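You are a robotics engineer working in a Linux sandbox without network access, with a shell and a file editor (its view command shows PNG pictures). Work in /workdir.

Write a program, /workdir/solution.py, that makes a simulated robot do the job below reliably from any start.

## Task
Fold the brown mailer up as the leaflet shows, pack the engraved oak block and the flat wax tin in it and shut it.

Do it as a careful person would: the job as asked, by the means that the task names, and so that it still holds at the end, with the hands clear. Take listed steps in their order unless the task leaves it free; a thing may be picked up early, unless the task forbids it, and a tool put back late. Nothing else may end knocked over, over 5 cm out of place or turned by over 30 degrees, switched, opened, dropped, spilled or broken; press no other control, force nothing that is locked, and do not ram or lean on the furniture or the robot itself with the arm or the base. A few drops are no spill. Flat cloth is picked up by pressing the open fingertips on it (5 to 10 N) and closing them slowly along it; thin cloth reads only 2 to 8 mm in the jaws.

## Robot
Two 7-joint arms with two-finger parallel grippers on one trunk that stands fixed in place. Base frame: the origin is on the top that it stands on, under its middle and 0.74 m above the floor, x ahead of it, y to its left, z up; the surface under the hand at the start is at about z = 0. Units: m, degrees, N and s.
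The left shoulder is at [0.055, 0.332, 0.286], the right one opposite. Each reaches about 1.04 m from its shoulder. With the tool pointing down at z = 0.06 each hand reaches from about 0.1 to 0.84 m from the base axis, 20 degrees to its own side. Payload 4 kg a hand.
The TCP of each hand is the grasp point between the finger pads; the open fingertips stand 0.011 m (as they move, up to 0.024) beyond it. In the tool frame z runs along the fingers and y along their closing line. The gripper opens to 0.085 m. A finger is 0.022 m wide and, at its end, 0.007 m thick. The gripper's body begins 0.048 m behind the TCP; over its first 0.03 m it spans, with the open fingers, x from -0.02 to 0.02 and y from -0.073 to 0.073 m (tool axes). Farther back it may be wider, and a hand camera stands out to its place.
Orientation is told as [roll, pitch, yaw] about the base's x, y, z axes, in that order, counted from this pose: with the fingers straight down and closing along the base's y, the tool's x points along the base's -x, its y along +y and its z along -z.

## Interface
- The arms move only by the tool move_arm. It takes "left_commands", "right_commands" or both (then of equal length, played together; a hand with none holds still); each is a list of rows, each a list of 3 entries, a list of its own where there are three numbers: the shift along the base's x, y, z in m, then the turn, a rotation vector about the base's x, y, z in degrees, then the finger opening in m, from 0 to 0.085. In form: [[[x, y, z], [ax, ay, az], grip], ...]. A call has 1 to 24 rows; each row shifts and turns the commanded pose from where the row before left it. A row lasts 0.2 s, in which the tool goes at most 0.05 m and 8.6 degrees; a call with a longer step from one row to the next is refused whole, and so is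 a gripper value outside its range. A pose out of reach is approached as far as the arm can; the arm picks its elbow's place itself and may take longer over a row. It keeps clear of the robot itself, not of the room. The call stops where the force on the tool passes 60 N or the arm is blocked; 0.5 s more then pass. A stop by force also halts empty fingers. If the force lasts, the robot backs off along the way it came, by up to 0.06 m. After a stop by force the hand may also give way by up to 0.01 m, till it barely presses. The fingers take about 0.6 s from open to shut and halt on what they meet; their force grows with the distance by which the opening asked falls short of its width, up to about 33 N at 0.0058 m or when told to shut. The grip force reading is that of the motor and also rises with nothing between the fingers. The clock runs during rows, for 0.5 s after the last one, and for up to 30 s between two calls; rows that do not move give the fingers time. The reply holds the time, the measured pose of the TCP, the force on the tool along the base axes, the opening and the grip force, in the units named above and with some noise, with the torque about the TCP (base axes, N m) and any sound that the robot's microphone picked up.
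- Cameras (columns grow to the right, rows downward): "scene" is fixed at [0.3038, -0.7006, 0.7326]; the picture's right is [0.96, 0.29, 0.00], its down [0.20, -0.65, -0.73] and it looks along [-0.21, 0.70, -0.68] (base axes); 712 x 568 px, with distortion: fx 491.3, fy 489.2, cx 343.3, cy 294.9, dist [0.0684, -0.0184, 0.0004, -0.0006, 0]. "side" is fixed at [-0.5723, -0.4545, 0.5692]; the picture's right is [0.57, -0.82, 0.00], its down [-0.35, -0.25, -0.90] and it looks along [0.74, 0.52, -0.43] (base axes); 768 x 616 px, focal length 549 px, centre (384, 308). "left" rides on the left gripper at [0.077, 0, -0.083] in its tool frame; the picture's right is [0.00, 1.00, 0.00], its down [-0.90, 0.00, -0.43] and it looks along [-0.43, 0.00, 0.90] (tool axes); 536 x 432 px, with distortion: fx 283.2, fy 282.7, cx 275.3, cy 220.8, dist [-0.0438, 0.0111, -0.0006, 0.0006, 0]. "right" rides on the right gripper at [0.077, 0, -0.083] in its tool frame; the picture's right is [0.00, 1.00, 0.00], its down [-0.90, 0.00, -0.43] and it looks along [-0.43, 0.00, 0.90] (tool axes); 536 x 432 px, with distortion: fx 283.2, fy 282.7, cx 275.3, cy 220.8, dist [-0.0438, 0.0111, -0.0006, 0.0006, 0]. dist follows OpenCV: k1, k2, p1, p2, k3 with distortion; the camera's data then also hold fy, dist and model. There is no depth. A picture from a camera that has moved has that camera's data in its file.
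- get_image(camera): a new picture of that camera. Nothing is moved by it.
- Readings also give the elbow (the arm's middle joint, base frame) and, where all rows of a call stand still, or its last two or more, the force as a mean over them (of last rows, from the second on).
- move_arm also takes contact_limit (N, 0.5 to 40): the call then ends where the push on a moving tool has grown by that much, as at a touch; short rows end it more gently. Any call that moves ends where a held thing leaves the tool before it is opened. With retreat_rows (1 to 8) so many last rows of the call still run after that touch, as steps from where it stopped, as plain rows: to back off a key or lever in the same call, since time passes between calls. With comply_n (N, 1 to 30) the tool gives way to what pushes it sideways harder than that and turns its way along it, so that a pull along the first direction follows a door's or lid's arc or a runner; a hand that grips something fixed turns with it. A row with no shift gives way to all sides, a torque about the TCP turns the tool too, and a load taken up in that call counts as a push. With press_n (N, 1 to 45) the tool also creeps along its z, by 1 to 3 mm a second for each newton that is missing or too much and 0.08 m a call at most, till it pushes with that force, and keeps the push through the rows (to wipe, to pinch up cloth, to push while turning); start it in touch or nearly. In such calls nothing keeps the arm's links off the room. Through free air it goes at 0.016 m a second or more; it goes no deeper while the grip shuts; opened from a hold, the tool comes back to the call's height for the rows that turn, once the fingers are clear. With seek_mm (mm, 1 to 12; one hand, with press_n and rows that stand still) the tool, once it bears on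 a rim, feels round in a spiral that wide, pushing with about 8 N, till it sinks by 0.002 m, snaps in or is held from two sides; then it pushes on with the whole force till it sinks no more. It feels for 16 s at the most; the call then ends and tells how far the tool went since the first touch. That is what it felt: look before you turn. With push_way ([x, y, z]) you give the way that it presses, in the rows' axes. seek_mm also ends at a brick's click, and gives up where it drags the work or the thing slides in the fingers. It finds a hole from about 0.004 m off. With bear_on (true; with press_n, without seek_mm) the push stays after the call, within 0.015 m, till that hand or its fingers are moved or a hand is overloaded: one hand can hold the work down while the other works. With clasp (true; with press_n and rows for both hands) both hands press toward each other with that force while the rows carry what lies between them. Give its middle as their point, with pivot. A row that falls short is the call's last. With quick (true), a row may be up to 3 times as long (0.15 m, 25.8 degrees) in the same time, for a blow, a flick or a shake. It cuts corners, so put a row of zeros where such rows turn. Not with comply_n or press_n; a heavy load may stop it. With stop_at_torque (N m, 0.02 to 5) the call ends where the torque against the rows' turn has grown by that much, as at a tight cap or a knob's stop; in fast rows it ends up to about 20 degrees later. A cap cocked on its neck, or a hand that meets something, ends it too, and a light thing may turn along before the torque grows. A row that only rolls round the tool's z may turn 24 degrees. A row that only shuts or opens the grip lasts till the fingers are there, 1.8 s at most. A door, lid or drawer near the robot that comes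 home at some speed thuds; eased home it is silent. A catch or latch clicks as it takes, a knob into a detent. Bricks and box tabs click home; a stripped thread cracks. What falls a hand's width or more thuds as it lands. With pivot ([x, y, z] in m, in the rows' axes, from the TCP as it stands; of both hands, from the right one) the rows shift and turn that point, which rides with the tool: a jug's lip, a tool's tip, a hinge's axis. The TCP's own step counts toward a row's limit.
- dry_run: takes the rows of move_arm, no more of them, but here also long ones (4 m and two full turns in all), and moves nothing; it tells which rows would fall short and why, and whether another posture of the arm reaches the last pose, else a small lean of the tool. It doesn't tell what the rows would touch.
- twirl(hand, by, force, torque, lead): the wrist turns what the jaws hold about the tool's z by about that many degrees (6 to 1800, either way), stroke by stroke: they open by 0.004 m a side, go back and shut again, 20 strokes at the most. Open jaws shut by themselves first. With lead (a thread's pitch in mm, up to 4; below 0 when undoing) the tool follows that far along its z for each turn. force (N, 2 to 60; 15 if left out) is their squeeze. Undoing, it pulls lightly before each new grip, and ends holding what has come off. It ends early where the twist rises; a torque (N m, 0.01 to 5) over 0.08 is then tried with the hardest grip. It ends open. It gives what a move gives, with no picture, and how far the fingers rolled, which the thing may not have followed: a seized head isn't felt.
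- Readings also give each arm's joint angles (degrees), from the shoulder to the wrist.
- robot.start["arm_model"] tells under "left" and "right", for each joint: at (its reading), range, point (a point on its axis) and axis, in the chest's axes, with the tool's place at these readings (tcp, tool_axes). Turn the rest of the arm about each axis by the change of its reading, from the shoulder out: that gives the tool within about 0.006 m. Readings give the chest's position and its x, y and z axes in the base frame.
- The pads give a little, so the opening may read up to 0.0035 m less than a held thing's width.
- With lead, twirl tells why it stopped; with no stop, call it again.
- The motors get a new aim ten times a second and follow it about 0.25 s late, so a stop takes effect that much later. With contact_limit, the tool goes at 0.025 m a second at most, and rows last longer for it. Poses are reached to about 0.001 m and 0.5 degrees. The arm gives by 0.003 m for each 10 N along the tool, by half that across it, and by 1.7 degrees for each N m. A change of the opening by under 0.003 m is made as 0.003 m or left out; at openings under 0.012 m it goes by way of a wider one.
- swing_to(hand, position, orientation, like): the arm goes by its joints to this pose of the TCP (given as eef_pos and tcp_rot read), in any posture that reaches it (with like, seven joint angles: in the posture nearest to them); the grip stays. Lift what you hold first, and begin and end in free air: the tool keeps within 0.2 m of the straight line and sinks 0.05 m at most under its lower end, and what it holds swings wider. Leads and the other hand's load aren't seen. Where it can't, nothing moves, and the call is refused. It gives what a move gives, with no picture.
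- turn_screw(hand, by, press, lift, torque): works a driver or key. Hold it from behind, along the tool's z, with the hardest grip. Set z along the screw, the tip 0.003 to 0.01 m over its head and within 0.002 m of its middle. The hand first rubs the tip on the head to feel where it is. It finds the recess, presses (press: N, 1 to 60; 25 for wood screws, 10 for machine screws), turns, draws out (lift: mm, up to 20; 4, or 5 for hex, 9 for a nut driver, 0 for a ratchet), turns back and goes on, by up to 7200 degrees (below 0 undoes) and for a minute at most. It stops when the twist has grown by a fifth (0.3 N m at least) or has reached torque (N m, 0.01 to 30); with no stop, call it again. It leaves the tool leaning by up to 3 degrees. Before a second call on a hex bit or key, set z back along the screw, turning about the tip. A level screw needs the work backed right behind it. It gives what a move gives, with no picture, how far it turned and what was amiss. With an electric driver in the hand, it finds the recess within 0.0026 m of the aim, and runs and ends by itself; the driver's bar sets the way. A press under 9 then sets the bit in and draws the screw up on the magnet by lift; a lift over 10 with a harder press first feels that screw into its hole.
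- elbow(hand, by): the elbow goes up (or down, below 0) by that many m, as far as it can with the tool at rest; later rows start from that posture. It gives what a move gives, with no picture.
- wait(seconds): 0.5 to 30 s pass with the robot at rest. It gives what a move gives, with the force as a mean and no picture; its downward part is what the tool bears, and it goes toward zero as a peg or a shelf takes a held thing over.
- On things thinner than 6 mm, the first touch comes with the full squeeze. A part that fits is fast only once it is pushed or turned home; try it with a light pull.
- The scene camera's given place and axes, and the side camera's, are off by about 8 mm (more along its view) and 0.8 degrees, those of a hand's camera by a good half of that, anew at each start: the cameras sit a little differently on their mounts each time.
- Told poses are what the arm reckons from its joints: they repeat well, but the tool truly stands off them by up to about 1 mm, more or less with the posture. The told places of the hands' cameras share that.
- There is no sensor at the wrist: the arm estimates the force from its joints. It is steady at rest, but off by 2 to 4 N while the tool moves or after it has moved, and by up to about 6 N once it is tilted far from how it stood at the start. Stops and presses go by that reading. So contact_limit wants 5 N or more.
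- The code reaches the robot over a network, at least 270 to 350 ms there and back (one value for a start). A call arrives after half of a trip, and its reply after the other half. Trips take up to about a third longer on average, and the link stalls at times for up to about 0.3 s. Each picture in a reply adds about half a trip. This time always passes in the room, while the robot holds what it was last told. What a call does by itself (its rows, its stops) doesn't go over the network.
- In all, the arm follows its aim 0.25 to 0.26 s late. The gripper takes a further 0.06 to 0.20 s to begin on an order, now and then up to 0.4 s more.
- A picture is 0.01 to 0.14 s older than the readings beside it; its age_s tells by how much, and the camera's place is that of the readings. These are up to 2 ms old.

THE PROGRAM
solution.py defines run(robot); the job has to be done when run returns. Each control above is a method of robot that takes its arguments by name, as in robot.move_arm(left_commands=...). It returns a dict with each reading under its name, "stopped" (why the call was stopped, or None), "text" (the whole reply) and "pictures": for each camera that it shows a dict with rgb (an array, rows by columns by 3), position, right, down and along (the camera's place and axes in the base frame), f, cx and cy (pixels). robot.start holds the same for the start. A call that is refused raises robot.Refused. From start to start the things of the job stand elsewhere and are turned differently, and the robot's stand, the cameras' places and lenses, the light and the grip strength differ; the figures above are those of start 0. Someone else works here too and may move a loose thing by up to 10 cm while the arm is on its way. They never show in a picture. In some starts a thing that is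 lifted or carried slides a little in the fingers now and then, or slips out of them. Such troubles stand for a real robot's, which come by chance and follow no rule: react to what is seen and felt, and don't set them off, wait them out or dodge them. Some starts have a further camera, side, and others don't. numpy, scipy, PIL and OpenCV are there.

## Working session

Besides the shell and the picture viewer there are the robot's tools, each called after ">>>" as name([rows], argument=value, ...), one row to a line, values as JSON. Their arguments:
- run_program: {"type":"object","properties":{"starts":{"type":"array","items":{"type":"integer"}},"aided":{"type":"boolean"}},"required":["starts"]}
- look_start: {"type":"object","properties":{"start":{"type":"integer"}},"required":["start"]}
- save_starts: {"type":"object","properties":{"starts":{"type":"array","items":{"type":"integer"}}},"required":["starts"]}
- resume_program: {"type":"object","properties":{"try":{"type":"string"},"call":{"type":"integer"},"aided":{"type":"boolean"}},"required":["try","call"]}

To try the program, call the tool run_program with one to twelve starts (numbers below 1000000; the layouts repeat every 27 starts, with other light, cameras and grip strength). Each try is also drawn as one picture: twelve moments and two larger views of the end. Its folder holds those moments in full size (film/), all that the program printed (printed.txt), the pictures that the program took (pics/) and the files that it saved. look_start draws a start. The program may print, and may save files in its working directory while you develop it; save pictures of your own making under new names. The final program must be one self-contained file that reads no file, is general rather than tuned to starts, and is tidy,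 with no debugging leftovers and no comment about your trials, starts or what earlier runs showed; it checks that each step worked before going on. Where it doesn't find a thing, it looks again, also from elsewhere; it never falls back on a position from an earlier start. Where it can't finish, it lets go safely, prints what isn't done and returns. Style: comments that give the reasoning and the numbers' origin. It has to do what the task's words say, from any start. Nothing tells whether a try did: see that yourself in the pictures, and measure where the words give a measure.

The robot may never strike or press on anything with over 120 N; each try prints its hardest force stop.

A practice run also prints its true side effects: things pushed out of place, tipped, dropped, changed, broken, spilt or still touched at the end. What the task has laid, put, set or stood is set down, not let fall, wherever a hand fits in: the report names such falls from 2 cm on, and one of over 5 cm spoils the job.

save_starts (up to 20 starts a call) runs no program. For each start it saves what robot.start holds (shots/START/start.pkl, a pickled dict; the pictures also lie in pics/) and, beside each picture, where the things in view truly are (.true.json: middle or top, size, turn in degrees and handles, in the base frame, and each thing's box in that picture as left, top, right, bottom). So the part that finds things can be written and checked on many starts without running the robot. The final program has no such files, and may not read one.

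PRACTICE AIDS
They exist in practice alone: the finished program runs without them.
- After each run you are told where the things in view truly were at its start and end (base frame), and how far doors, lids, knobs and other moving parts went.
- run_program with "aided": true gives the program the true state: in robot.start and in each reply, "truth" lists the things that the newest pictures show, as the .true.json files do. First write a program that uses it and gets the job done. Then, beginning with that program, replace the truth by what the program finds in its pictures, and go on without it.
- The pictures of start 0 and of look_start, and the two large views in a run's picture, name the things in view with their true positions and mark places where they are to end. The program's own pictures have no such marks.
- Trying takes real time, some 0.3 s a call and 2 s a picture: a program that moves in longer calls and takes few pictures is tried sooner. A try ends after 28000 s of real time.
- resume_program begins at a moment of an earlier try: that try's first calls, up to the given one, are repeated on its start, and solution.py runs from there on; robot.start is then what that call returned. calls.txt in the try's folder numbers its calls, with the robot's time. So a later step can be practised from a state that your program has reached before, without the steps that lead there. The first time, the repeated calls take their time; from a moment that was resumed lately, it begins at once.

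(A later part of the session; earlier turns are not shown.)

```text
truly, at the end (base frame, m): brown mailer middle [0.212, 0.019, 0.002], turned -90.0 degrees; engraved oak block middle [0.219, -0.009, 0.013], turned 180.0 degrees; brown mailer inside top [0.216, 0.019, 0.003], turned -90.0 degrees; flat wax tin middle [0.211, 0.054, 0.013], turned 65.0 degrees; mailer leaflet middle [0.41, -0.27, 0.133], turned -97.0 degrees; brown mailer left wall top middle [0.212, 0.119, 0.069], turned to 90.4 degrees (shut 90.0, open 0.0); brown mailer right wall top middle [0.211, -0.081, 0.069], turned to 88.7 degrees (shut 90.0, open 0.0); brown mailer left back ear middle [0.246, 0.119, 0.033], turned to 89.6 degrees (shut 90.0, open 0.0); brown mailer left lid wing middle [0.212, 0.111, 0.042], turned to 89.1 degrees (shut 90.0, open 0.0); brown mailer left outer wall middle [0.212, 0.123, 0.035], turned to 89.6 degrees (shut 90.0, open 0.0); brown mailer left inner wall middle [0.212, 0.115, 0.036], turned to 89.0 degrees (shut 90.0, open 0.0); brown mailer right back ear middle [0.244, -0.081, 0.033], turned to 89.6 degrees (shut 90.0, open 0.0); brown mailer right lid wing middle [0.211, -0.073, 0.042], turned to 89.1 degrees (shut 90.0, open 0.0); brown mailer right outer wall middle [0.211, -0.084, 0.035], turned to 89.6 degrees (shut 90.0, open 0.0); brown mailer right inner wall middle [0.211, -0.077, 0.036], turned to 90.7 degrees (shut 90.0, open 0.0); brown mailer lid middle [0.212, 0.019, 0.067], turned to 90.0 degrees (shut 90.0, open 0.0)
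truly, parts that move: brown mailer right lid wing turns from 90 (shut) to 0 (open) degrees: 0 at the start, 0 to 104.2 on the way, 89.1 at the end; brown mailer tuck flap turns from 90 (shut) to 0 (open) degrees: -0 at the start, -0 to 114.8 on the way, 89.7 at the end; brown mailer lid turns from 90 (shut) to 0 (open) degrees: -0 at the start, -88 to 104.7 on the way, 90 at the end; brown mailer right back ear turns from 90 (shut) to 0 (open) degrees: 0 at the start, -77.3 to 144.1 on the way, 89.6 at the end; brown mailer back wall turns from 90 (shut) to 0 (open) degrees: -0 at the start, -0.6 to 162 on the way, 91 at the end; brown mailer left lid wing turns from 90 (shut) to 0 (open) degrees: 0 at the start, -1.2 to 105.7 on the way, 89.1 at the end; brown mailer right outer wall turns from 90 (shut) to 0 (open) degrees: 0 at the start, -0.1 to 90.4 on the way, 89.6 at the end; brown mailer right wall top turns from 90 (shut) to 0 (open) degrees: 0 at the start, 0 to 92 on the way, 88.7 at the end
The mailer is folded, packed and shut.

start 132: the program ran to its end; ended at 1320 s after 470 calls; force stops 0; side effects: none; picture: runs/093_start132/film.png
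truly, at the start (base frame, m): brown mailer middle [0.176, 0.087, 0.002], turned -103.0 degrees; engraved oak block middle [0.175, 0.4, 0.01], turned -37.0 degrees; brown mailer inside top [0.18, 0.086, 0.003], turned -103.0 degrees; flat wax tin middle [0.221, -0.133, 0.01], turned -162.0 degrees; brown mailer lid middle [0.36, 0.046, 0.002], turned to 0.0 degrees (shut 90.0, open 0.0); brown mailer tuck flap middle [0.447, 0.026, 0.002], turned to 0.0 degrees (shut 90.0, open 0.0); brown mailer left lid wing middle [0.386, 0.16, 0.002], turned to 0.0 degrees (shut 90.0, open 0.0); brown mailer back wall middle [0.269, 0.066, 0.002], turned to 0.0 degrees (shut 90.0, open 0.0); brown mailer right lid wing middle [0.335, -0.068, 0.002], turned to -0.0 degrees (shut 90.0, open 0.0); brown mailer left back ear middle [0.295, 0.191, 0.002], turned to 0.0 degrees (shut 90.0, open 0.0); brown mailer right back ear middle [0.24, -0.058, 0.002], turned to 0.0 degrees (shut 90.0, open 0.0); brown mailer left outer wall middle [0.206, 0.221, 0.002], turned to -0.0 degrees (shut 90.0, open 0.0); brown mailer left wall top middle [0.214, 0.257, 0.002], turned to 0.0 degrees (shut 90.0, open 0.0); brown mailer right outer wall middle [0.146, -0.046, 0.002], turned to 0.0 degrees (shut 90.0, open 0.0); brown mailer left inner wall middle [0.222, 0.292, 0.002], turned to 0.0 degrees (shut 90.0, open 0.0); brown mailer right wall top middle [0.138, -0.082, 0.002], turned to 0.0 degrees (shut 90.0, open 0.0)
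truly, at the end (base frame, m): brown mailer middle [0.213, 0.018, 0.002], turned -90.0 degrees; engraved oak block middle [0.221, -0.009, 0.013], turned 0.0 degrees; brown mailer inside top [0.217, 0.018, 0.003], turned -90.0 degrees; flat wax tin middle [0.209, 0.057, 0.013], turned -27.0 degrees; mailer leaflet middle [0.442, -0.314, 0.133], turned -95.0 degrees; brown mailer left wall top middle [0.213, 0.118, 0.069], turned to 89.1 degrees (shut 90.0, open 0.0); brown mailer right wall top middle [0.213, -0.082, 0.069], turned to 87.3 degrees (shut 90.0, open 0.0); brown mailer left back ear middle [0.246, 0.118, 0.033], turned to 89.6 degrees (shut 90.0, open 0.0); brown mailer left lid wing middle [0.212, 0.111, 0.043], turned to 89.1 degrees (shut 90.0, open 0.0); brown mailer left outer wall middle [0.213, 0.122, 0.035], turned to 89.6 degrees (shut 90.0, open 0.0); brown mailer left inner wall middle [0.213, 0.115, 0.036], turned to 90.3 degrees (shut 90.0, open 0.0); brown mailer right back ear middle [0.247, -0.082, 0.033], turned to 89.6 degrees (shut 90.0, open 0.0); brown mailer left front ear middle [0.178, 0.118, 0.034], turned to 89.5 degrees (shut 90.0, open 0.0); brown mailer right lid wing middle [0.213, -0.074, 0.043], turned to 89.1 degrees (shut 90.0, open 0.0); brown mailer right outer wall middle [0.213, -0.085, 0.035], turned to 89.6 degrees (shut 90.0, open 0.0); brown mailer right inner wall middle [0.213, -0.078, 0.036], turned to 92.1 degrees (shut 90.0, open 0.0)
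truly, parts that move: brown mailer lid turns from 90 (shut) to 0 (open) degrees: 0 at the start, -87.3 to 106.6 on the way, 89.1 at the end; brown mailer tuck flap turns from 90 (shut) to 0 (open) degrees: 0 at the start, -0.7 to 107.7 on the way, 90.6 at the end; brown mailer left lid wing turns from 90 (shut) to 0 (open) degrees: 0 at the start, -1.1 to 105.4 on the way, 89.1 at the end; brown mailer back wall turns from 90 (shut) to 0 (open) degrees: 0 at the start, -0.7 to 162 on the way, 91.1 at the end; brown mailer right lid wing turns from 90 (shut) to 0 (open) degrees: -0 at the start, -0.1 to 104.4 on the way, 89.1 at the end; brown mailer left back ear turns from 90 (shut) to 0 (open) degrees: 0 at the start, -78.1 to 143.6 on the way, 89.6 at the end; brown mailer right back ear turns from 90 (shut) to 0 (open) degrees: 0 at the start, -78.1 to 144.5 on the way, 89.6 at the end; brown mailer left outer wall turns from 90 (shut) to 0 (open) degrees: -0 at the start, -0 to 90.4 on the way, 89.6 at the end
The mailer is folded, packed and shut.

start 109: the program ran to its end; ended at 1361 s after 496 calls; force stops 0; side effects: none; picture: runs/093_start109/film.png
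truly, at the start (base frame, m): brown mailer middle [0.137, 0.046, 0.002], turned -87.0 degrees; engraved oak block middle [0.353, 0.367, 0.01], turned -67.0 degrees; brown mailer inside top [0.141, 0.046, 0.003], turned -87.0 degrees; flat wax tin middle [0.255, -0.182, 0.01], turned -105.0 degrees; brown mailer right lid wing middle [0.331, -0.062, 0.002], turned to 0.0 degrees (shut 90.0, open 0.0); brown mailer tuck flap middle [0.415, 0.059, 0.002], turned to -0.0 degrees (shut 90.0, open 0.0); brown mailer lid middle [0.325, 0.055, 0.002], turned to -0.0 degrees (shut 90.0, open 0.0); brown mailer back wall middle [0.232, 0.05, 0.002], turned to -0.0 degrees (shut 90.0, open 0.0); brown mailer right back ear middle [0.236, -0.077, 0.002], turned to 0.0 degrees (shut 90.0, open 0.0); brown mailer left lid wing middle [0.32, 0.172, 0.002], turned to 0.0 degrees (shut 90.0, open 0.0); mailer leaflet middle [0.437, -0.311, 0.133], turned -93.0 degrees; brown mailer left back ear middle [0.224, 0.178, 0.002], turned to 0.0 degrees (shut 90.0, open 0.0); brown mailer right outer wall middle [0.143, -0.091, 0.002], turned to 0.0 degrees (shut 90.0, open 0.0); brown mailer right wall top middle [0.145, -0.128, 0.002], turned to 0.0 degrees (shut 90.0, open 0.0); brown mailer right inner wall middle [0.146, -0.164, 0.002], turned to 0.0 degrees (shut 90.0, open 0.0)
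truly, at the end (base frame, m): brown mailer middle [0.212, 0.019, 0.002], turned -90.0 degrees; flat wax tin middle [0.21, 0.06, 0.013], turned 76.0 degrees; mailer leaflet middle [0.437, -0.311, 0.133], turned -93.0 degrees; brown mailer left wall top middle [0.213, 0.119, 0.069], turned to 90.0 degrees (shut 90.0, open 0.0); brown mailer right wall top middle [0.212, -0.081, 0.069], turned to 86.5 degrees (shut 90.0, open 0.0); brown mailer left back ear middle [0.246, 0.119, 0.033], turned to 89.6 degrees (shut 90.0, open 0.0); brown mailer left lid wing middle [0.213, 0.112, 0.042], turned to 89.1 degrees (shut 90.0, open 0.0); brown mailer left outer wall middle [0.213, 0.123, 0.035], turned to 89.6 degrees (shut 90.0, open 0.0); brown mailer left inner wall middle [0.213, 0.116, 0.036], turned to 89.4 degrees (shut 90.0, open 0.0); brown mailer right back ear middle [0.245, -0.081, 0.033], turned to 89.6 degrees (shut 90.0, open 0.0); brown mailer right lid wing middle [0.212, -0.073, 0.042], turned to 89.1 degrees (shut 90.0, open 0.0); brown mailer right outer wall middle [0.212, -0.084, 0.035], turned to 89.6 degrees (shut 90.0, open 0.0); brown mailer right inner wall middle [0.212, -0.077, 0.036], turned to 92.9 degrees (shut 90.0, open 0.0); brown mailer lid middle [0.213, 0.019, 0.067], turned to 90.1 degrees (shut 90.0, open 0.0); brown mailer right front ear middle [0.177, -0.081, 0.034], turned to 89.5 degrees (shut 90.0, open 0.0); brown mailer back wall middle [0.273, 0.019, 0.035], turned to 91.0 degrees (shut 90.0, open 0.0)
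truly, parts that move: brown mailer right lid wing turns from 90 (shut) to 0 (open) degrees: 0 at the start, 0 to 103.6 on the way, 89.1 at the end; brown mailer tuck flap turns from 90 (shut) to 0 (open) degrees: -0 at the start, -0 to 108 on the way, 89.5 at the end; brown mailer lid turns from 90 (shut) to 0 (open) degrees: -0 at the start, -88.3 to 104.5 on the way, 90.1 at the end; brown mailer back wall turns from 90 (shut) to 0 (open) degrees: -0 at the start, -0.8 to 162 on the way, 91 at the end; brown mailer right back ear turns from 90 (shut) to 0 (open) degrees: 0 at the start, -77.5 to 146.1 on the way, 89.6 at the end; brown mailer left lid wing turns from 90 (shut) to 0 (open) degrees: 0 at the start, -1 to 106.1 on the way, 89.1 at the end; brown mailer left back ear turns from 90 (shut) to 0 (open) degrees: 0 at the start, -77.5 to 145.1 on the way, 89.6 at the end; brown mailer right outer wall turns from 90 (shut) to 0 (open) degrees: 0 at the start, -0.1 to 90.4 on the way, 89.6 at the end
Trying to stand the lid upright: the lid did not stay upright.
The mailer is folded, packed and shut.

start 113: the program ran to its end; ended at 1339 s after 486 calls; force stops 0; side effects: none; picture: runs/093_start113/film.png
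truly, at the start (base frame, m): brown mailer middle [0.173, -0.08, 0.002], turned 88.0 degrees; engraved oak block middle [0.209, -0.435, 0.01], turned -59.0 degrees; brown mailer inside top [0.169, -0.08, 0.003], turned 88.0 degrees; flat wax tin middle [0.084, 0.156, 0.01], turned 90.0 degrees; brown mailer right front ear middle [0.271, 0.044, 0.002], turned to -0.0 degrees (shut 90.0, open 0.0); brown mailer front wall middle [0.268, -0.083, 0.002], turned to 0.0 degrees (shut 90.0, open 0.0); brown mailer left front ear middle [0.263, -0.211, 0.002], turned to -0.0 degrees (shut 90.0, open 0.0)
truly, at the end (base frame, m): brown mailer middle [0.202, 0.018, 0.002], turned -91.0 degrees; engraved oak block middle [0.21, -0.008, 0.013], turned 180.0 degrees; brown mailer inside top [0.206, 0.018, 0.003], turned -91.0 degrees; flat wax tin middle [0.196, 0.056, 0.013], turned -59.0 degrees; brown mailer left wall top middle [0.203, 0.119, 0.069], turned to 90.7 degrees (shut 90.0, open 0.0); brown mailer right wall top middle [0.201, -0.082, 0.069], turned to 88.2 degrees (shut 90.0, open 0.0); brown mailer left back ear middle [0.236, 0.118, 0.033], turned to 89.6 degrees (shut 90.0, open 0.0); brown mailer left lid wing middle [0.203, 0.111, 0.043], turned to 89.1 degrees (shut 90.0, open 0.0); brown mailer left outer wall middle [0.203, 0.122, 0.035], turned to 89.6 degrees (shut 90.0, open 0.0); brown mailer left inner wall middle [0.203, 0.115, 0.035], turned to 88.7 degrees (shut 90.0, open 0.0); brown mailer right back ear middle [0.234, -0.082, 0.033], turned to 89.6 degrees (shut 90.0, open 0.0); brown mailer left front ear middle [0.169, 0.119, 0.034], turned to 89.5 degrees (shut 90.0, open 0.0); brown mailer right lid wing middle [0.201, -0.074,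 0.043], turned to 89.1 degrees (shut 90.0, open 0.0); brown mailer right outer wall middle [0.201, -0.085, 0.035], turned to 89.6 degrees (shut 90.0, open 0.0); brown mailer right inner wall middle [0.201, -0.078, 0.036], turned to 91.2 degrees (shut 90.0, open 0.0); brown mailer lid middle [0.202, 0.018, 0.068], turned to 89.4 degrees (shut 90.0, open 0.0)
truly, parts that move: brown mailer right front ear turns from 90 (shut) to 0 (open) degrees: -0 at the start, -0 to 145.2 on the way, 89.5 at the end; brown mailer front wall turns from 90 (shut) to 0 (open) degrees: 0 at the start, 0 to 128.5 on the way, 89.4 at the end; brown mailer left front ear turns from 90 (shut) to 0 (open) degrees: -0 at the start, -0 to 146.6 on the way, 89.5 at the end; brown mailer right inner wall turns from 90 (shut) to 0 (open) degrees: 0 at the start, 0 to 109.5 on the way, 91.2 at the end; brown mailer right wall top turns from 90 (shut) to 0 (open) degrees: 0 at the start, 0 to 90.1 on the way, 88.2 at the end; brown mailer right outer wall turns from 90 (shut) to 0 (open) degrees: 0 at the start, -1.2 to 90.4 on the way, 89.6 at the end; brown mailer left outer wall turns from 90 (shut) to 0 (open) degrees: 0 at the start, 0 to 90.4 on the way, 89.6 at the end; brown mailer right back ear turns from 90 (shut) to 0 (open) degrees: 0 at the start, -77.4 to 145.6 on the way, 89.6 at the end
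Trying to move the block and the tin out of the way: the tin is not in the fingers.
The mailer is folded, packed and shut.

start 117: the program ran to its end; ended at 1263 s after 456 calls; force stops 0; side effects: none; picture: runs/093_start117/film.png
truly, at the start (base frame, m): brown mailer middle [0.169, 0.159, 0.002], turned -77.0 degrees; engraved oak block middle [0.145, 0.552, 0.01], turned 86.0 degrees; brown mailer inside top [0.173, 0.16, 0.003], turned -77.0 degrees; flat wax tin middle [0.121, -0.228, 0.01], turned 85.0 degrees; brown mailer right lid wing middle [0.38, 0.087, 0.002], turned to 0.0 degrees (shut 90.0, open 0.0); brown mailer right back ear middle [0.289, 0.056, 0.002], turned to 0.0 degrees (shut 90.0, open 0.0); brown mailer lid middle [0.353, 0.201, 0.002], turned to -0.0 degrees (shut 90.0, open 0.0); brown mailer back wall middle [0.262, 0.181, 0.002], turned to -0.0 degrees (shut 90.0, open 0.0); brown mailer right outer wall middle [0.2, 0.026, 0.002], turned to 0.0 degrees (shut 90.0, open 0.0); brown mailer right wall top middle [0.208, -0.01, 0.002], turned to 0.0 degrees (shut 90.0, open 0.0); brown mailer tuck flap middle [0.44, 0.221, 0.002], turned to -0.0 degrees (shut 90.0, open 0.0); brown mailer right inner wall middle [0.216, -0.046, 0.002], turned to 0.0 degrees (shut 90.0, open 0.0); mailer leaflet middle [0.441, -0.226, 0.133], turned -96.0 degrees; brown mailer left lid wing middle [0.327, 0.316, 0.002], turned to 0.0 degrees (shut 90.0, open 0.0); brown mailer right front ear middle [0.106, 0.014, 0.002], turned to -0.0 degrees (shut 90.0, open 0.0); brown mailer left back ear middle [0.232, 0.304, 0.002], turned to 0.0 degrees (shut 90.0, open 0.0)
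truly, at the end (base frame, m): brown mailer middle [0.205, 0.017, 0.002], turned -90.0 degrees; engraved oak block middle [0.213, -0.01, 0.013], turned -179.0 degrees; brown mailer inside top [0.209, 0.017, 0.003], turned -90.0 degrees; flat wax tin middle [0.194, 0.052, 0.013], turned -64.0 degrees; mailer leaflet middle [0.441, -0.226, 0.133], turned -96.0 degrees; brown mailer left wall top middle [0.204, 0.117, 0.069], turned to 89.4 degrees (shut 90.0, open 0.0); brown mailer right wall top middle [0.205, -0.083, 0.069], turned to 87.5 degrees (shut 90.0, open 0.0); brown mailer left back ear middle [0.237, 0.117, 0.033], turned to 89.6 degrees (shut 90.0, open 0.0); brown mailer left lid wing middle [0.204, 0.109, 0.043], turned to 89.1 degrees (shut 90.0, open 0.0); brown mailer left outer wall middle [0.204, 0.12, 0.035], turned to 89.6 degrees (shut 90.0, open 0.0); brown mailer left inner wall middle [0.204, 0.113, 0.036], turned to 90.0 degrees (shut 90.0, open 0.0); brown mailer right back ear middle [0.239, -0.083, 0.033], turned to 89.6 degrees (shut 90.0, open 0.0); brown mailer right lid wing middle [0.205, -0.076, 0.043], turned to 89.1 degrees (shut 90.0, open 0.0); brown mailer right outer wall middle [0.205, -0.087, 0.035], turned to 89.6 degrees (shut 90.0, open 0.0); brown mailer left front ear middle [0.17, 0.117, 0.034], turned to 89.5 degrees (shut 90.0, open 0.0); brown mailer right inner wall middle [0.205, -0.08, 0.036], turned to 91.9 degrees (shut 90.0, open 0.0)
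truly, parts that move: brown mailer right lid wing turns from 90 (shut) to 0 (open) degrees: 0 at the start, 0 to 103.6 on the way, 89.1 at the end; brown mailer right back ear turns from 90 (shut) to 0 (open) degrees: 0 at the start, -78 to 144.3 on the way, 89.6 at the end; brown mailer lid turns from 90 (shut) to 0 (open) degrees: -0 at the start, -87.3 to 104.7 on the way, 89.4 at the end; brown mailer back wall turns from 90 (shut) to 0 (open) degrees: -0 at the start, -0.8 to 162 on the way, 91 at the end; brown mailer right outer wall turns from 90 (shut) to 0 (open) degrees: 0 at the start, -1.1 to 90.4 on the way, 89.6 at the end; brown mailer right wall top turns from 90 (shut) to 0 (open) degrees: 0 at the start, 0 to 93.1 on the way, 87.5 at the end; brown mailer tuck flap turns from 90 (shut) to 0 (open) degrees: -0 at the start, -0 to 111.6 on the way, 90.2 at the end; brown mailer right inner wall turns from 90 (shut) to 0 (open) degrees: 0 at the start, 0 to 109.2 on the way, 91.9 at the end
The mailer is folded, packed and shut.

start 121: the program ran to its end; ended at 1478 s after 512 calls; force stops 0; side effects: none; picture: runs/093_start121/film.png
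truly, at the start (base frame, m): brown mailer middle [0.171, 0.139, 0.002], turned 103.0 degrees; engraved oak block middle [0.059, -0.208, 0.01], turned 34.0 degrees; brown mailer inside top [0.167, 0.139, 0.003], turned 103.0 degrees; flat wax tin middle [0.314, 0.508, 0.01], turned 35.0 degrees; brown mailer left front ear middle [0.292, 0.037, 0.002], turned to -0.0 degrees (shut 90.0, open 0.0); brown mailer front wall middle [0.263, 0.162, 0.002], turned to 0.0 degrees (shut 90.0, open 0.0); brown mailer left outer wall middle [0.203, 0.006, 0.002], turned to 0.0 degrees (shut 90.0, open 0.0); brown mailer left wall top middle [0.211, -0.03, 0.002], turned to 0.0 degrees (shut 90.0, open 0.0); brown mailer left inner wall middle [0.22, -0.065, 0.002], turned to 0.0 degrees (shut 90.0, open 0.0); brown mailer right front ear middle [0.232, 0.285, 0.002], turned to -0.0 degrees (shut 90.0, open 0.0); brown mailer left back ear middle [0.109, -0.006, 0.002], turned to 0.0 degrees (shut 90.0, open 0.0); brown mailer back wall middle [0.078, 0.117, 0.002], turned to -0.0 degrees (shut 90.0, open 0.0); brown mailer right outer wall middle [0.139, 0.273, 0.002], turned to 0.0 degrees (shut 90.0, open 0.0)
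truly, at the end (base frame, m): brown mailer middle [0.207, 0.02, 0.002], turned -90.0 degrees; engraved oak block middle [0.216, -0.006, 0.013], turned 180.0 degrees; brown mailer inside top [0.211, 0.02, 0.003], turned -90.0 degrees; flat wax tin middle [0.202, 0.06, 0.013], turned 11.0 degrees; brown mailer left wall top middle [0.207, 0.12, 0.069], turned to 90.5 degrees (shut 90.0, open 0.0); brown mailer right wall top middle [0.206, -0.081, 0.069], turned to 88.1 degrees (shut 90.0, open 0.0); brown mailer left back ear middle [0.241, 0.12, 0.033], turned to 89.6 degrees (shut 90.0, open 0.0); brown mailer left lid wing middle [0.207, 0.112, 0.043], turned to 89.1 degrees (shut 90.0, open 0.0); brown mailer left outer wall middle [0.207, 0.123, 0.035], turned to 89.6 degrees (shut 90.0, open 0.0); brown mailer left inner wall middle [0.207, 0.116, 0.035], turned to 88.9 degrees (shut 90.0, open 0.0); brown mailer right back ear middle [0.24, -0.081, 0.033], turned to 89.6 degrees (shut 90.0, open 0.0); brown mailer left front ear middle [0.173, 0.12, 0.034], turned to 89.5 degrees (shut 90.0, open 0.0); brown mailer right lid wing middle [0.206, -0.073, 0.043], turned to 89.1 degrees (shut 90.0, open 0.0); brown mailer right outer wall middle [0.206, -0.084, 0.035], turned to 89.6 degrees (shut 90.0, open 0.0); brown mailer right inner wall middle [0.206, -0.077, 0.036], turned to 91.2 degrees (shut 90.0, open 0.0); brown mailer lid middle [0.207, 0.02, 0.068], turned to 89.6 degrees (shut 90.0, open 0.0)
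truly, parts that move: brown mailer left front ear turns from 90 (shut) to 0 (open) degrees: -0 at the start, -0 to 142.9 on the way, 89.5 at the end; brown mailer front wall turns from 90 (shut) to 0 (open) degrees: 0 at the start, 0 to 129.7 on the way, 89.3 at the end; brown mailer left outer wall turns from 90 (shut) to 0 (open) degrees: 0 at the start, 0 to 90.4 on the way, 89.6 at the end; brown mailer left wall top turns from 90 (shut) to 0 (open) degrees: 0 at the start, 0 to 98.1 on the way, 90.5 at the end; brown mailer left inner wall turns from 90 (shut) to 0 (open) degrees: 0 at the start, 0 to 102.3 on the way, 88.9 at the end; brown mailer right front ear turns from 90 (shut) to 0 (open) degrees: -0 at the start, -0 to 146 on the way, 89.5 at the end; brown mailer left back ear turns from 90 (shut) to 0 (open) degrees: 0 at the start, -77.3 to 144.1 on the way, 89.6 at the end; brown mailer back wall turns from 90 (shut) to 0 (open) degrees: -0 at the start, -0.8 to 161.7 on the way, 91 at the end
Trying to move the block and the tin out of the way: the block is not in the fingers.
Trying to pack the tin: the tin is not in the fingers.
The mailer is folded, packed and shut.

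start 125: the program ran to its end; ended at 1324 s after 481 calls; force stops 0; side effects: none; picture: runs/093_start125/film.png
truly, at the start (base frame, m): brown mailer middle [0.173, 0.111, 0.002], turned -82.0 degrees; engraved oak block middle [0.262, 0.387, 0.01], turned -89.0 degrees; brown mailer inside top [0.177, 0.112, 0.003], turned -82.0 degrees; flat wax tin middle [0.156, -0.222, 0.01], turned -89.0 degrees; brown mailer right lid wing middle [0.376, 0.022, 0.002], turned to 0.0 degrees (shut 90.0, open 0.0); brown mailer lid middle [0.359, 0.138, 0.002], turned to -0.0 degrees (shut 90.0, open 0.0); brown mailer right back ear middle [0.283, -0.002, 0.002], turned to 0.0 degrees (shut 90.0, open 0.0); brown mailer tuck flap middle [0.448, 0.15, 0.002], turned to -0.0 degrees (shut 90.0, open 0.0); brown mailer back wall middle [0.267, 0.125, 0.002], turned to -0.0 degrees (shut 90.0, open 0.0); brown mailer left lid wing middle [0.344, 0.254, 0.002], turned to 0.0 degrees (shut 90.0, open 0.0); brown mailer right outer wall middle [0.192, -0.024, 0.002], turned to 0.0 degrees (shut 90.0, open 0.0); brown mailer right wall top middle [0.197, -0.061, 0.002], turned to 0.0 degrees (shut 90.0, open 0.0); brown mailer left back ear middle [0.248, 0.251, 0.002], turned to 0.0 degrees (shut 90.0, open 0.0); brown mailer right inner wall middle [0.202, -0.097, 0.002], turned to 0.0 degrees (shut 90.0, open 0.0); brown mailer left outer wall middle [0.154, 0.247, 0.002], turned to 0.0 degrees (shut 90.0, open 0.0); brown mailer right front ear middle [0.098, -0.028, 0.002], turned to -0.0 degrees (shut 90.0, open 0.0)
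truly, at the end (base frame, m): brown mailer middle [0.211, 0.019, 0.002], turned -89.0 degrees; engraved oak block middle [0.218, -0.01, 0.013], turned 1.0 degrees; flat wax tin middle [0.208, 0.054, 0.013], turned 59.0 degrees; mailer leaflet middle [0.426, -0.314, 0.133], turned -95.0 degrees; brown mailer left wall top middle [0.21, 0.119, 0.069], turned to 89.7 degrees (shut 90.0, open 0.0); brown mailer right wall top middle [0.212, -0.081, 0.069], turned to 86.7 degrees (shut 90.0, open 0.0); brown mailer left back ear middle [0.243, 0.12, 0.033], turned to 89.6 degrees (shut 90.0, open 0.0); brown mailer left lid wing middle [0.21, 0.112, 0.043], turned to 89.1 degrees (shut 90.0, open 0.0); brown mailer left outer wall middle [0.209, 0.123, 0.035], turned to 89.6 degrees (shut 90.0, open 0.0); brown mailer left inner wall middle [0.21, 0.116, 0.036], turned to 89.6 degrees (shut 90.0, open 0.0); brown mailer right lid wing middle [0.212, -0.073, 0.043], turned to 89.1 degrees (shut 90.0, open 0.0); brown mailer right outer wall middle [0.212, -0.084, 0.035], turned to 89.6 degrees (shut 90.0, open 0.0); brown mailer right inner wall middle [0.212, -0.077, 0.036], turned to 92.6 degrees (shut 90.0, open 0.0); brown mailer lid middle [0.211, 0.019, 0.068], turned to 89.8 degrees (shut 90.0, open 0.0); brown mailer right front ear middle [0.178, -0.081, 0.034], turned to 89.5 degrees (shut 90.0, open 0.0); brown mailer back wall middle [0.272, 0.02, 0.035], turned to 91.0 degrees (shut 90.0, open 0.0)
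truly, parts that move: brown mailer right lid wing turns from 90 (shut) to 0 (open) degrees: 0 at the start, -0.3 to 105.4 on the way, 89.1 at the end; brown mailer lid turns from 90 (shut) to 0 (open) degrees: -0 at the start, -87.5 to 105 on the way, 89.8 at the end; brown mailer right back ear turns from 90 (shut) to 0 (open) degrees: 0 at the start, -77.3 to 141.1 on the way, 89.5 at the end; brown mailer tuck flap turns from 90 (shut) to 0 (open) degrees: -0 at the start, -0 to 107.8 on the way, 89.9 at the end; brown mailer back wall turns from 90 (shut) to 0 (open) degrees: -0 at the start, -0.7 to 161.9 on the way, 91 at the end; brown mailer left lid wing turns from 90 (shut) to 0 (open) degrees: 0 at the start, -1.9 to 104 on the way, 89.1 at the end; brown mailer right outer wall turns from 90 (shut) to 0 (open) degrees: 0 at the start, -1 to 90.4 on the way, 89.6 at the end; brown mailer right wall top turns from 90 (shut) to 0 (open) degrees: 0 at the start, 0 to 89 on the way, 86.7 at the end
Trying to raise the back wall: the lid did not come up.
The mailer is folded, packed and shut.
```

View /workdir/runs/093_start116/film.png

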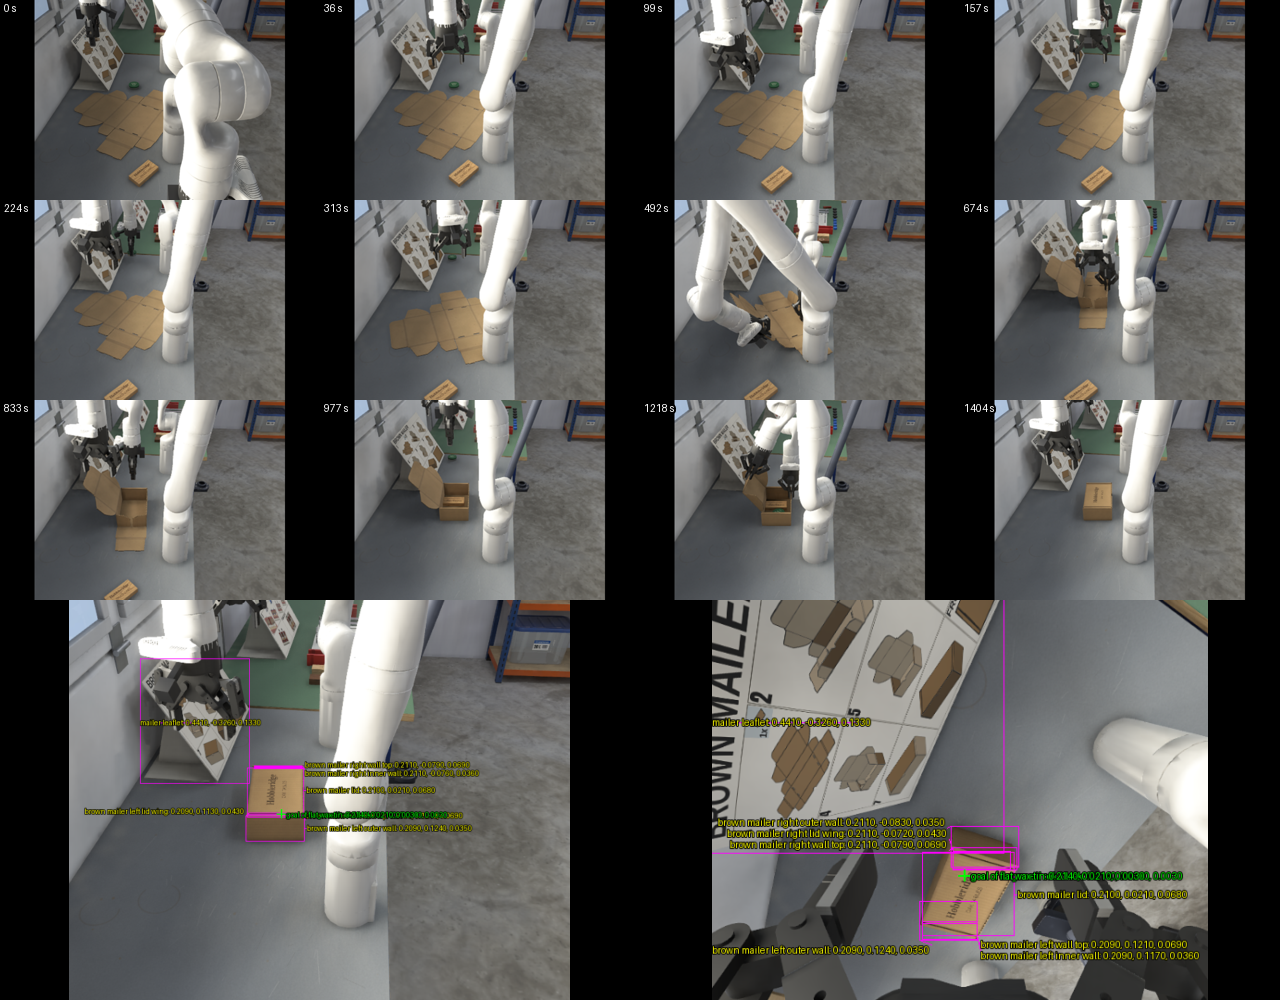

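View /workdir/runs/093_start109/film.png

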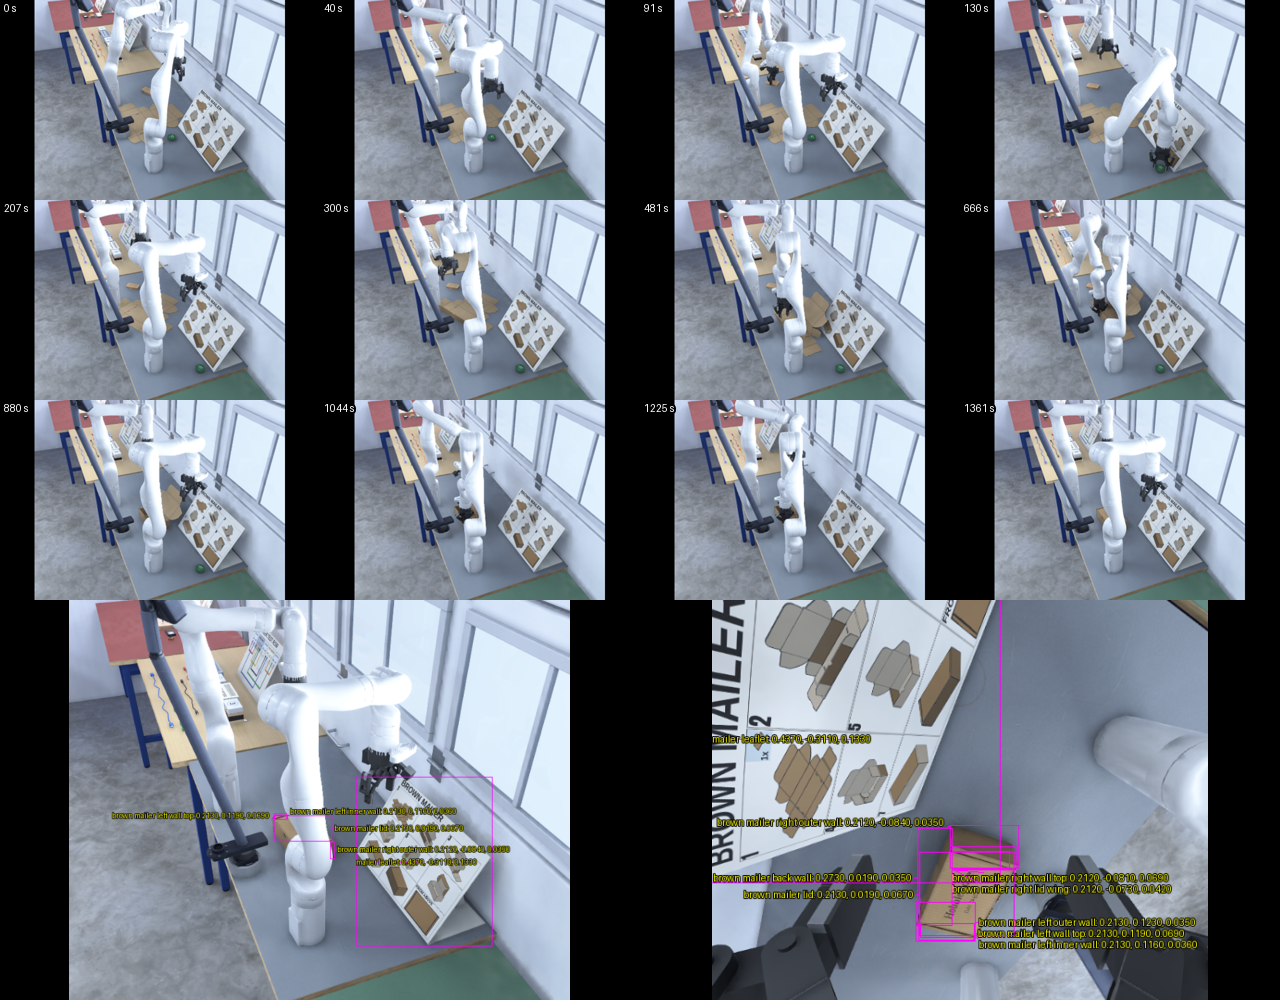

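```bash
cd /workdir; cp solution.py solution_093.py; ls runs/093_start116 runs/093_start116/film; ls runs/093_start116/pics | wc -l; head -5 runs/093_start116/calls.txt | cut -c1-200
```

```text
runs/093_start116:
calls.txt
film
film.png
pics
printed.txt
solution.py

runs/093_start116/film:
00_0s.png
01_36s.png
02_99s.png
03_157s.png
04_224s.png
05_313s.png
06_492s.png
07_674s.png
08_833s.png
09_977s.png
10_1218s.png
11_1404s.png
162
1 1.4 s move_arm
2 8.8 s swing_to
3 14.5 s swing_to
4 14.9 s get_image
5 15.4 s get_image
```

```bash
cd /workdir; ls runs/093_start109/pics | tail -24 | tr '\n' ' '; cat > ends.py <<'E'
"""ends.py RUN : hand pictures before the lid comes down and at the end, for every try of a run"""
import sys,glob,cv2,numpy as np
tiles=[]
for d in sorted(glob.glob(f'/workdir/runs/{sys.argv[1]}_*')):
    L=sorted(glob.glob(d+'/pics/*left.png')+glob.glob(d+'/pics/*left.jpg'))
    row=[]
    for f in (L[int(sys.argv[2]) if len(sys.argv)>2 else -5],L[-1]):
        im=cv2.resize(cv2.imread(f),(322,259)); cv2.putText(im,d.split('start')[-1]+' '+f.split('/')[-1][:3],(3,16),0,0.55,(0,255,255),2); row.append(im)
    tiles.append(np.hstack(row))
while len(tiles)%3: tiles.append(0*tiles[0])
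cv2.imwrite('/tmp/ends.png',np.vstack([np.hstack(tiles[i:i+3]) for i in range(0,len(tiles),3)]))
E
python3 ends.py 093 -6
```

```text
484_left.json 484_left.png 494_left.json 494_left.png 502_left.json 502_left.png 503_right.json 503_right.png 508_left.json 508_left.png 509_right.json 509_right.png 523_left.json 523_left.png 524_right.json 524_right.png 527_left.json 527_left.png 528_right.json 528_right.png 552_left.json 552_left.png 553_right.json 553_right.png 
```

View /tmp/ends.png

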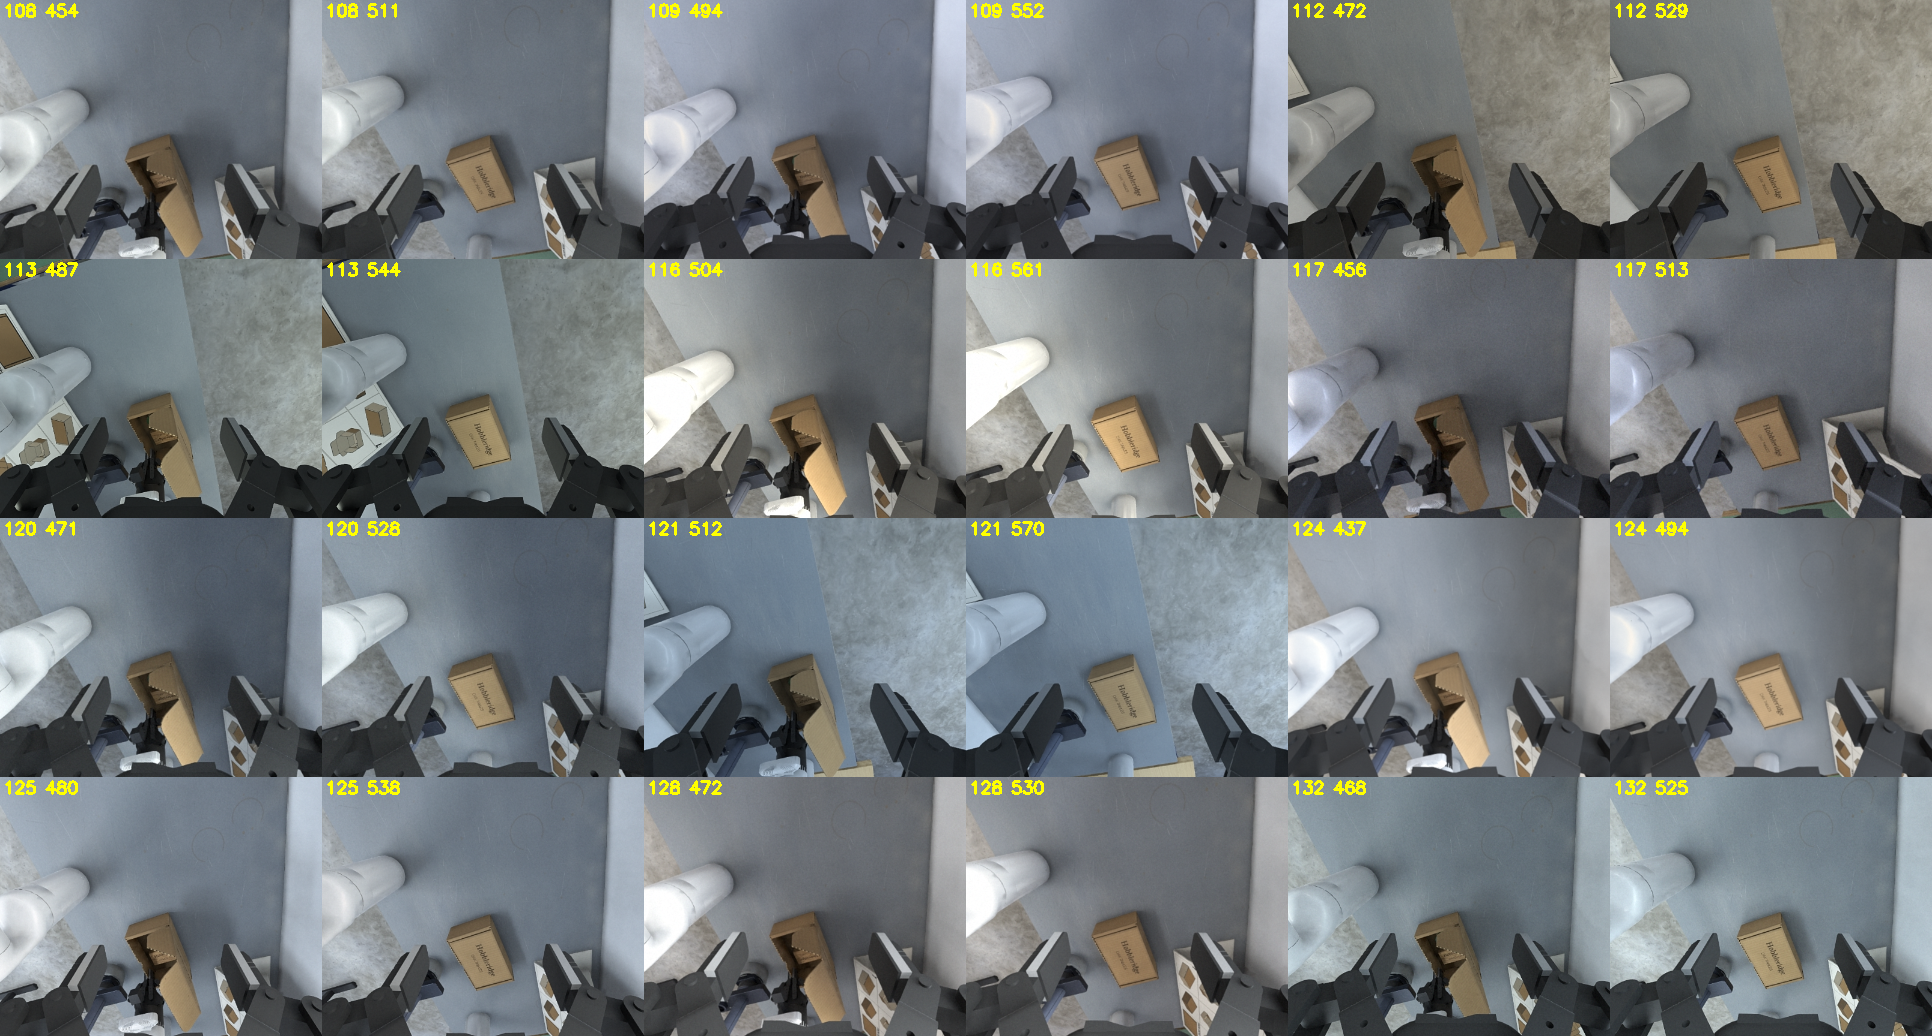

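```bash
cd /workdir; python3 - <<'E'
import glob,cv2,numpy as np
L=sorted(f for f in glob.glob('runs/093_start109/pics/*.png') if ('left' in f or 'right' in f) and 370<int(f.split('/')[-1][:3])<470)
print(len(L))
T=[]
for f in L[:20]:
    im=cv2.resize(cv2.imread(f),(402,324)); cv2.putText(im,f.split('/')[-1][:-4],(3,16),0,0.55,(0,255,255),2); T.append(im)
while len(T)%5: T.append(0*T[0])
cv2.imwrite('/tmp/a.png',np.vstack([np.hstack(T[i:i+5]) for i in range(0,len(T),5)]))
E
```

```text
19
```

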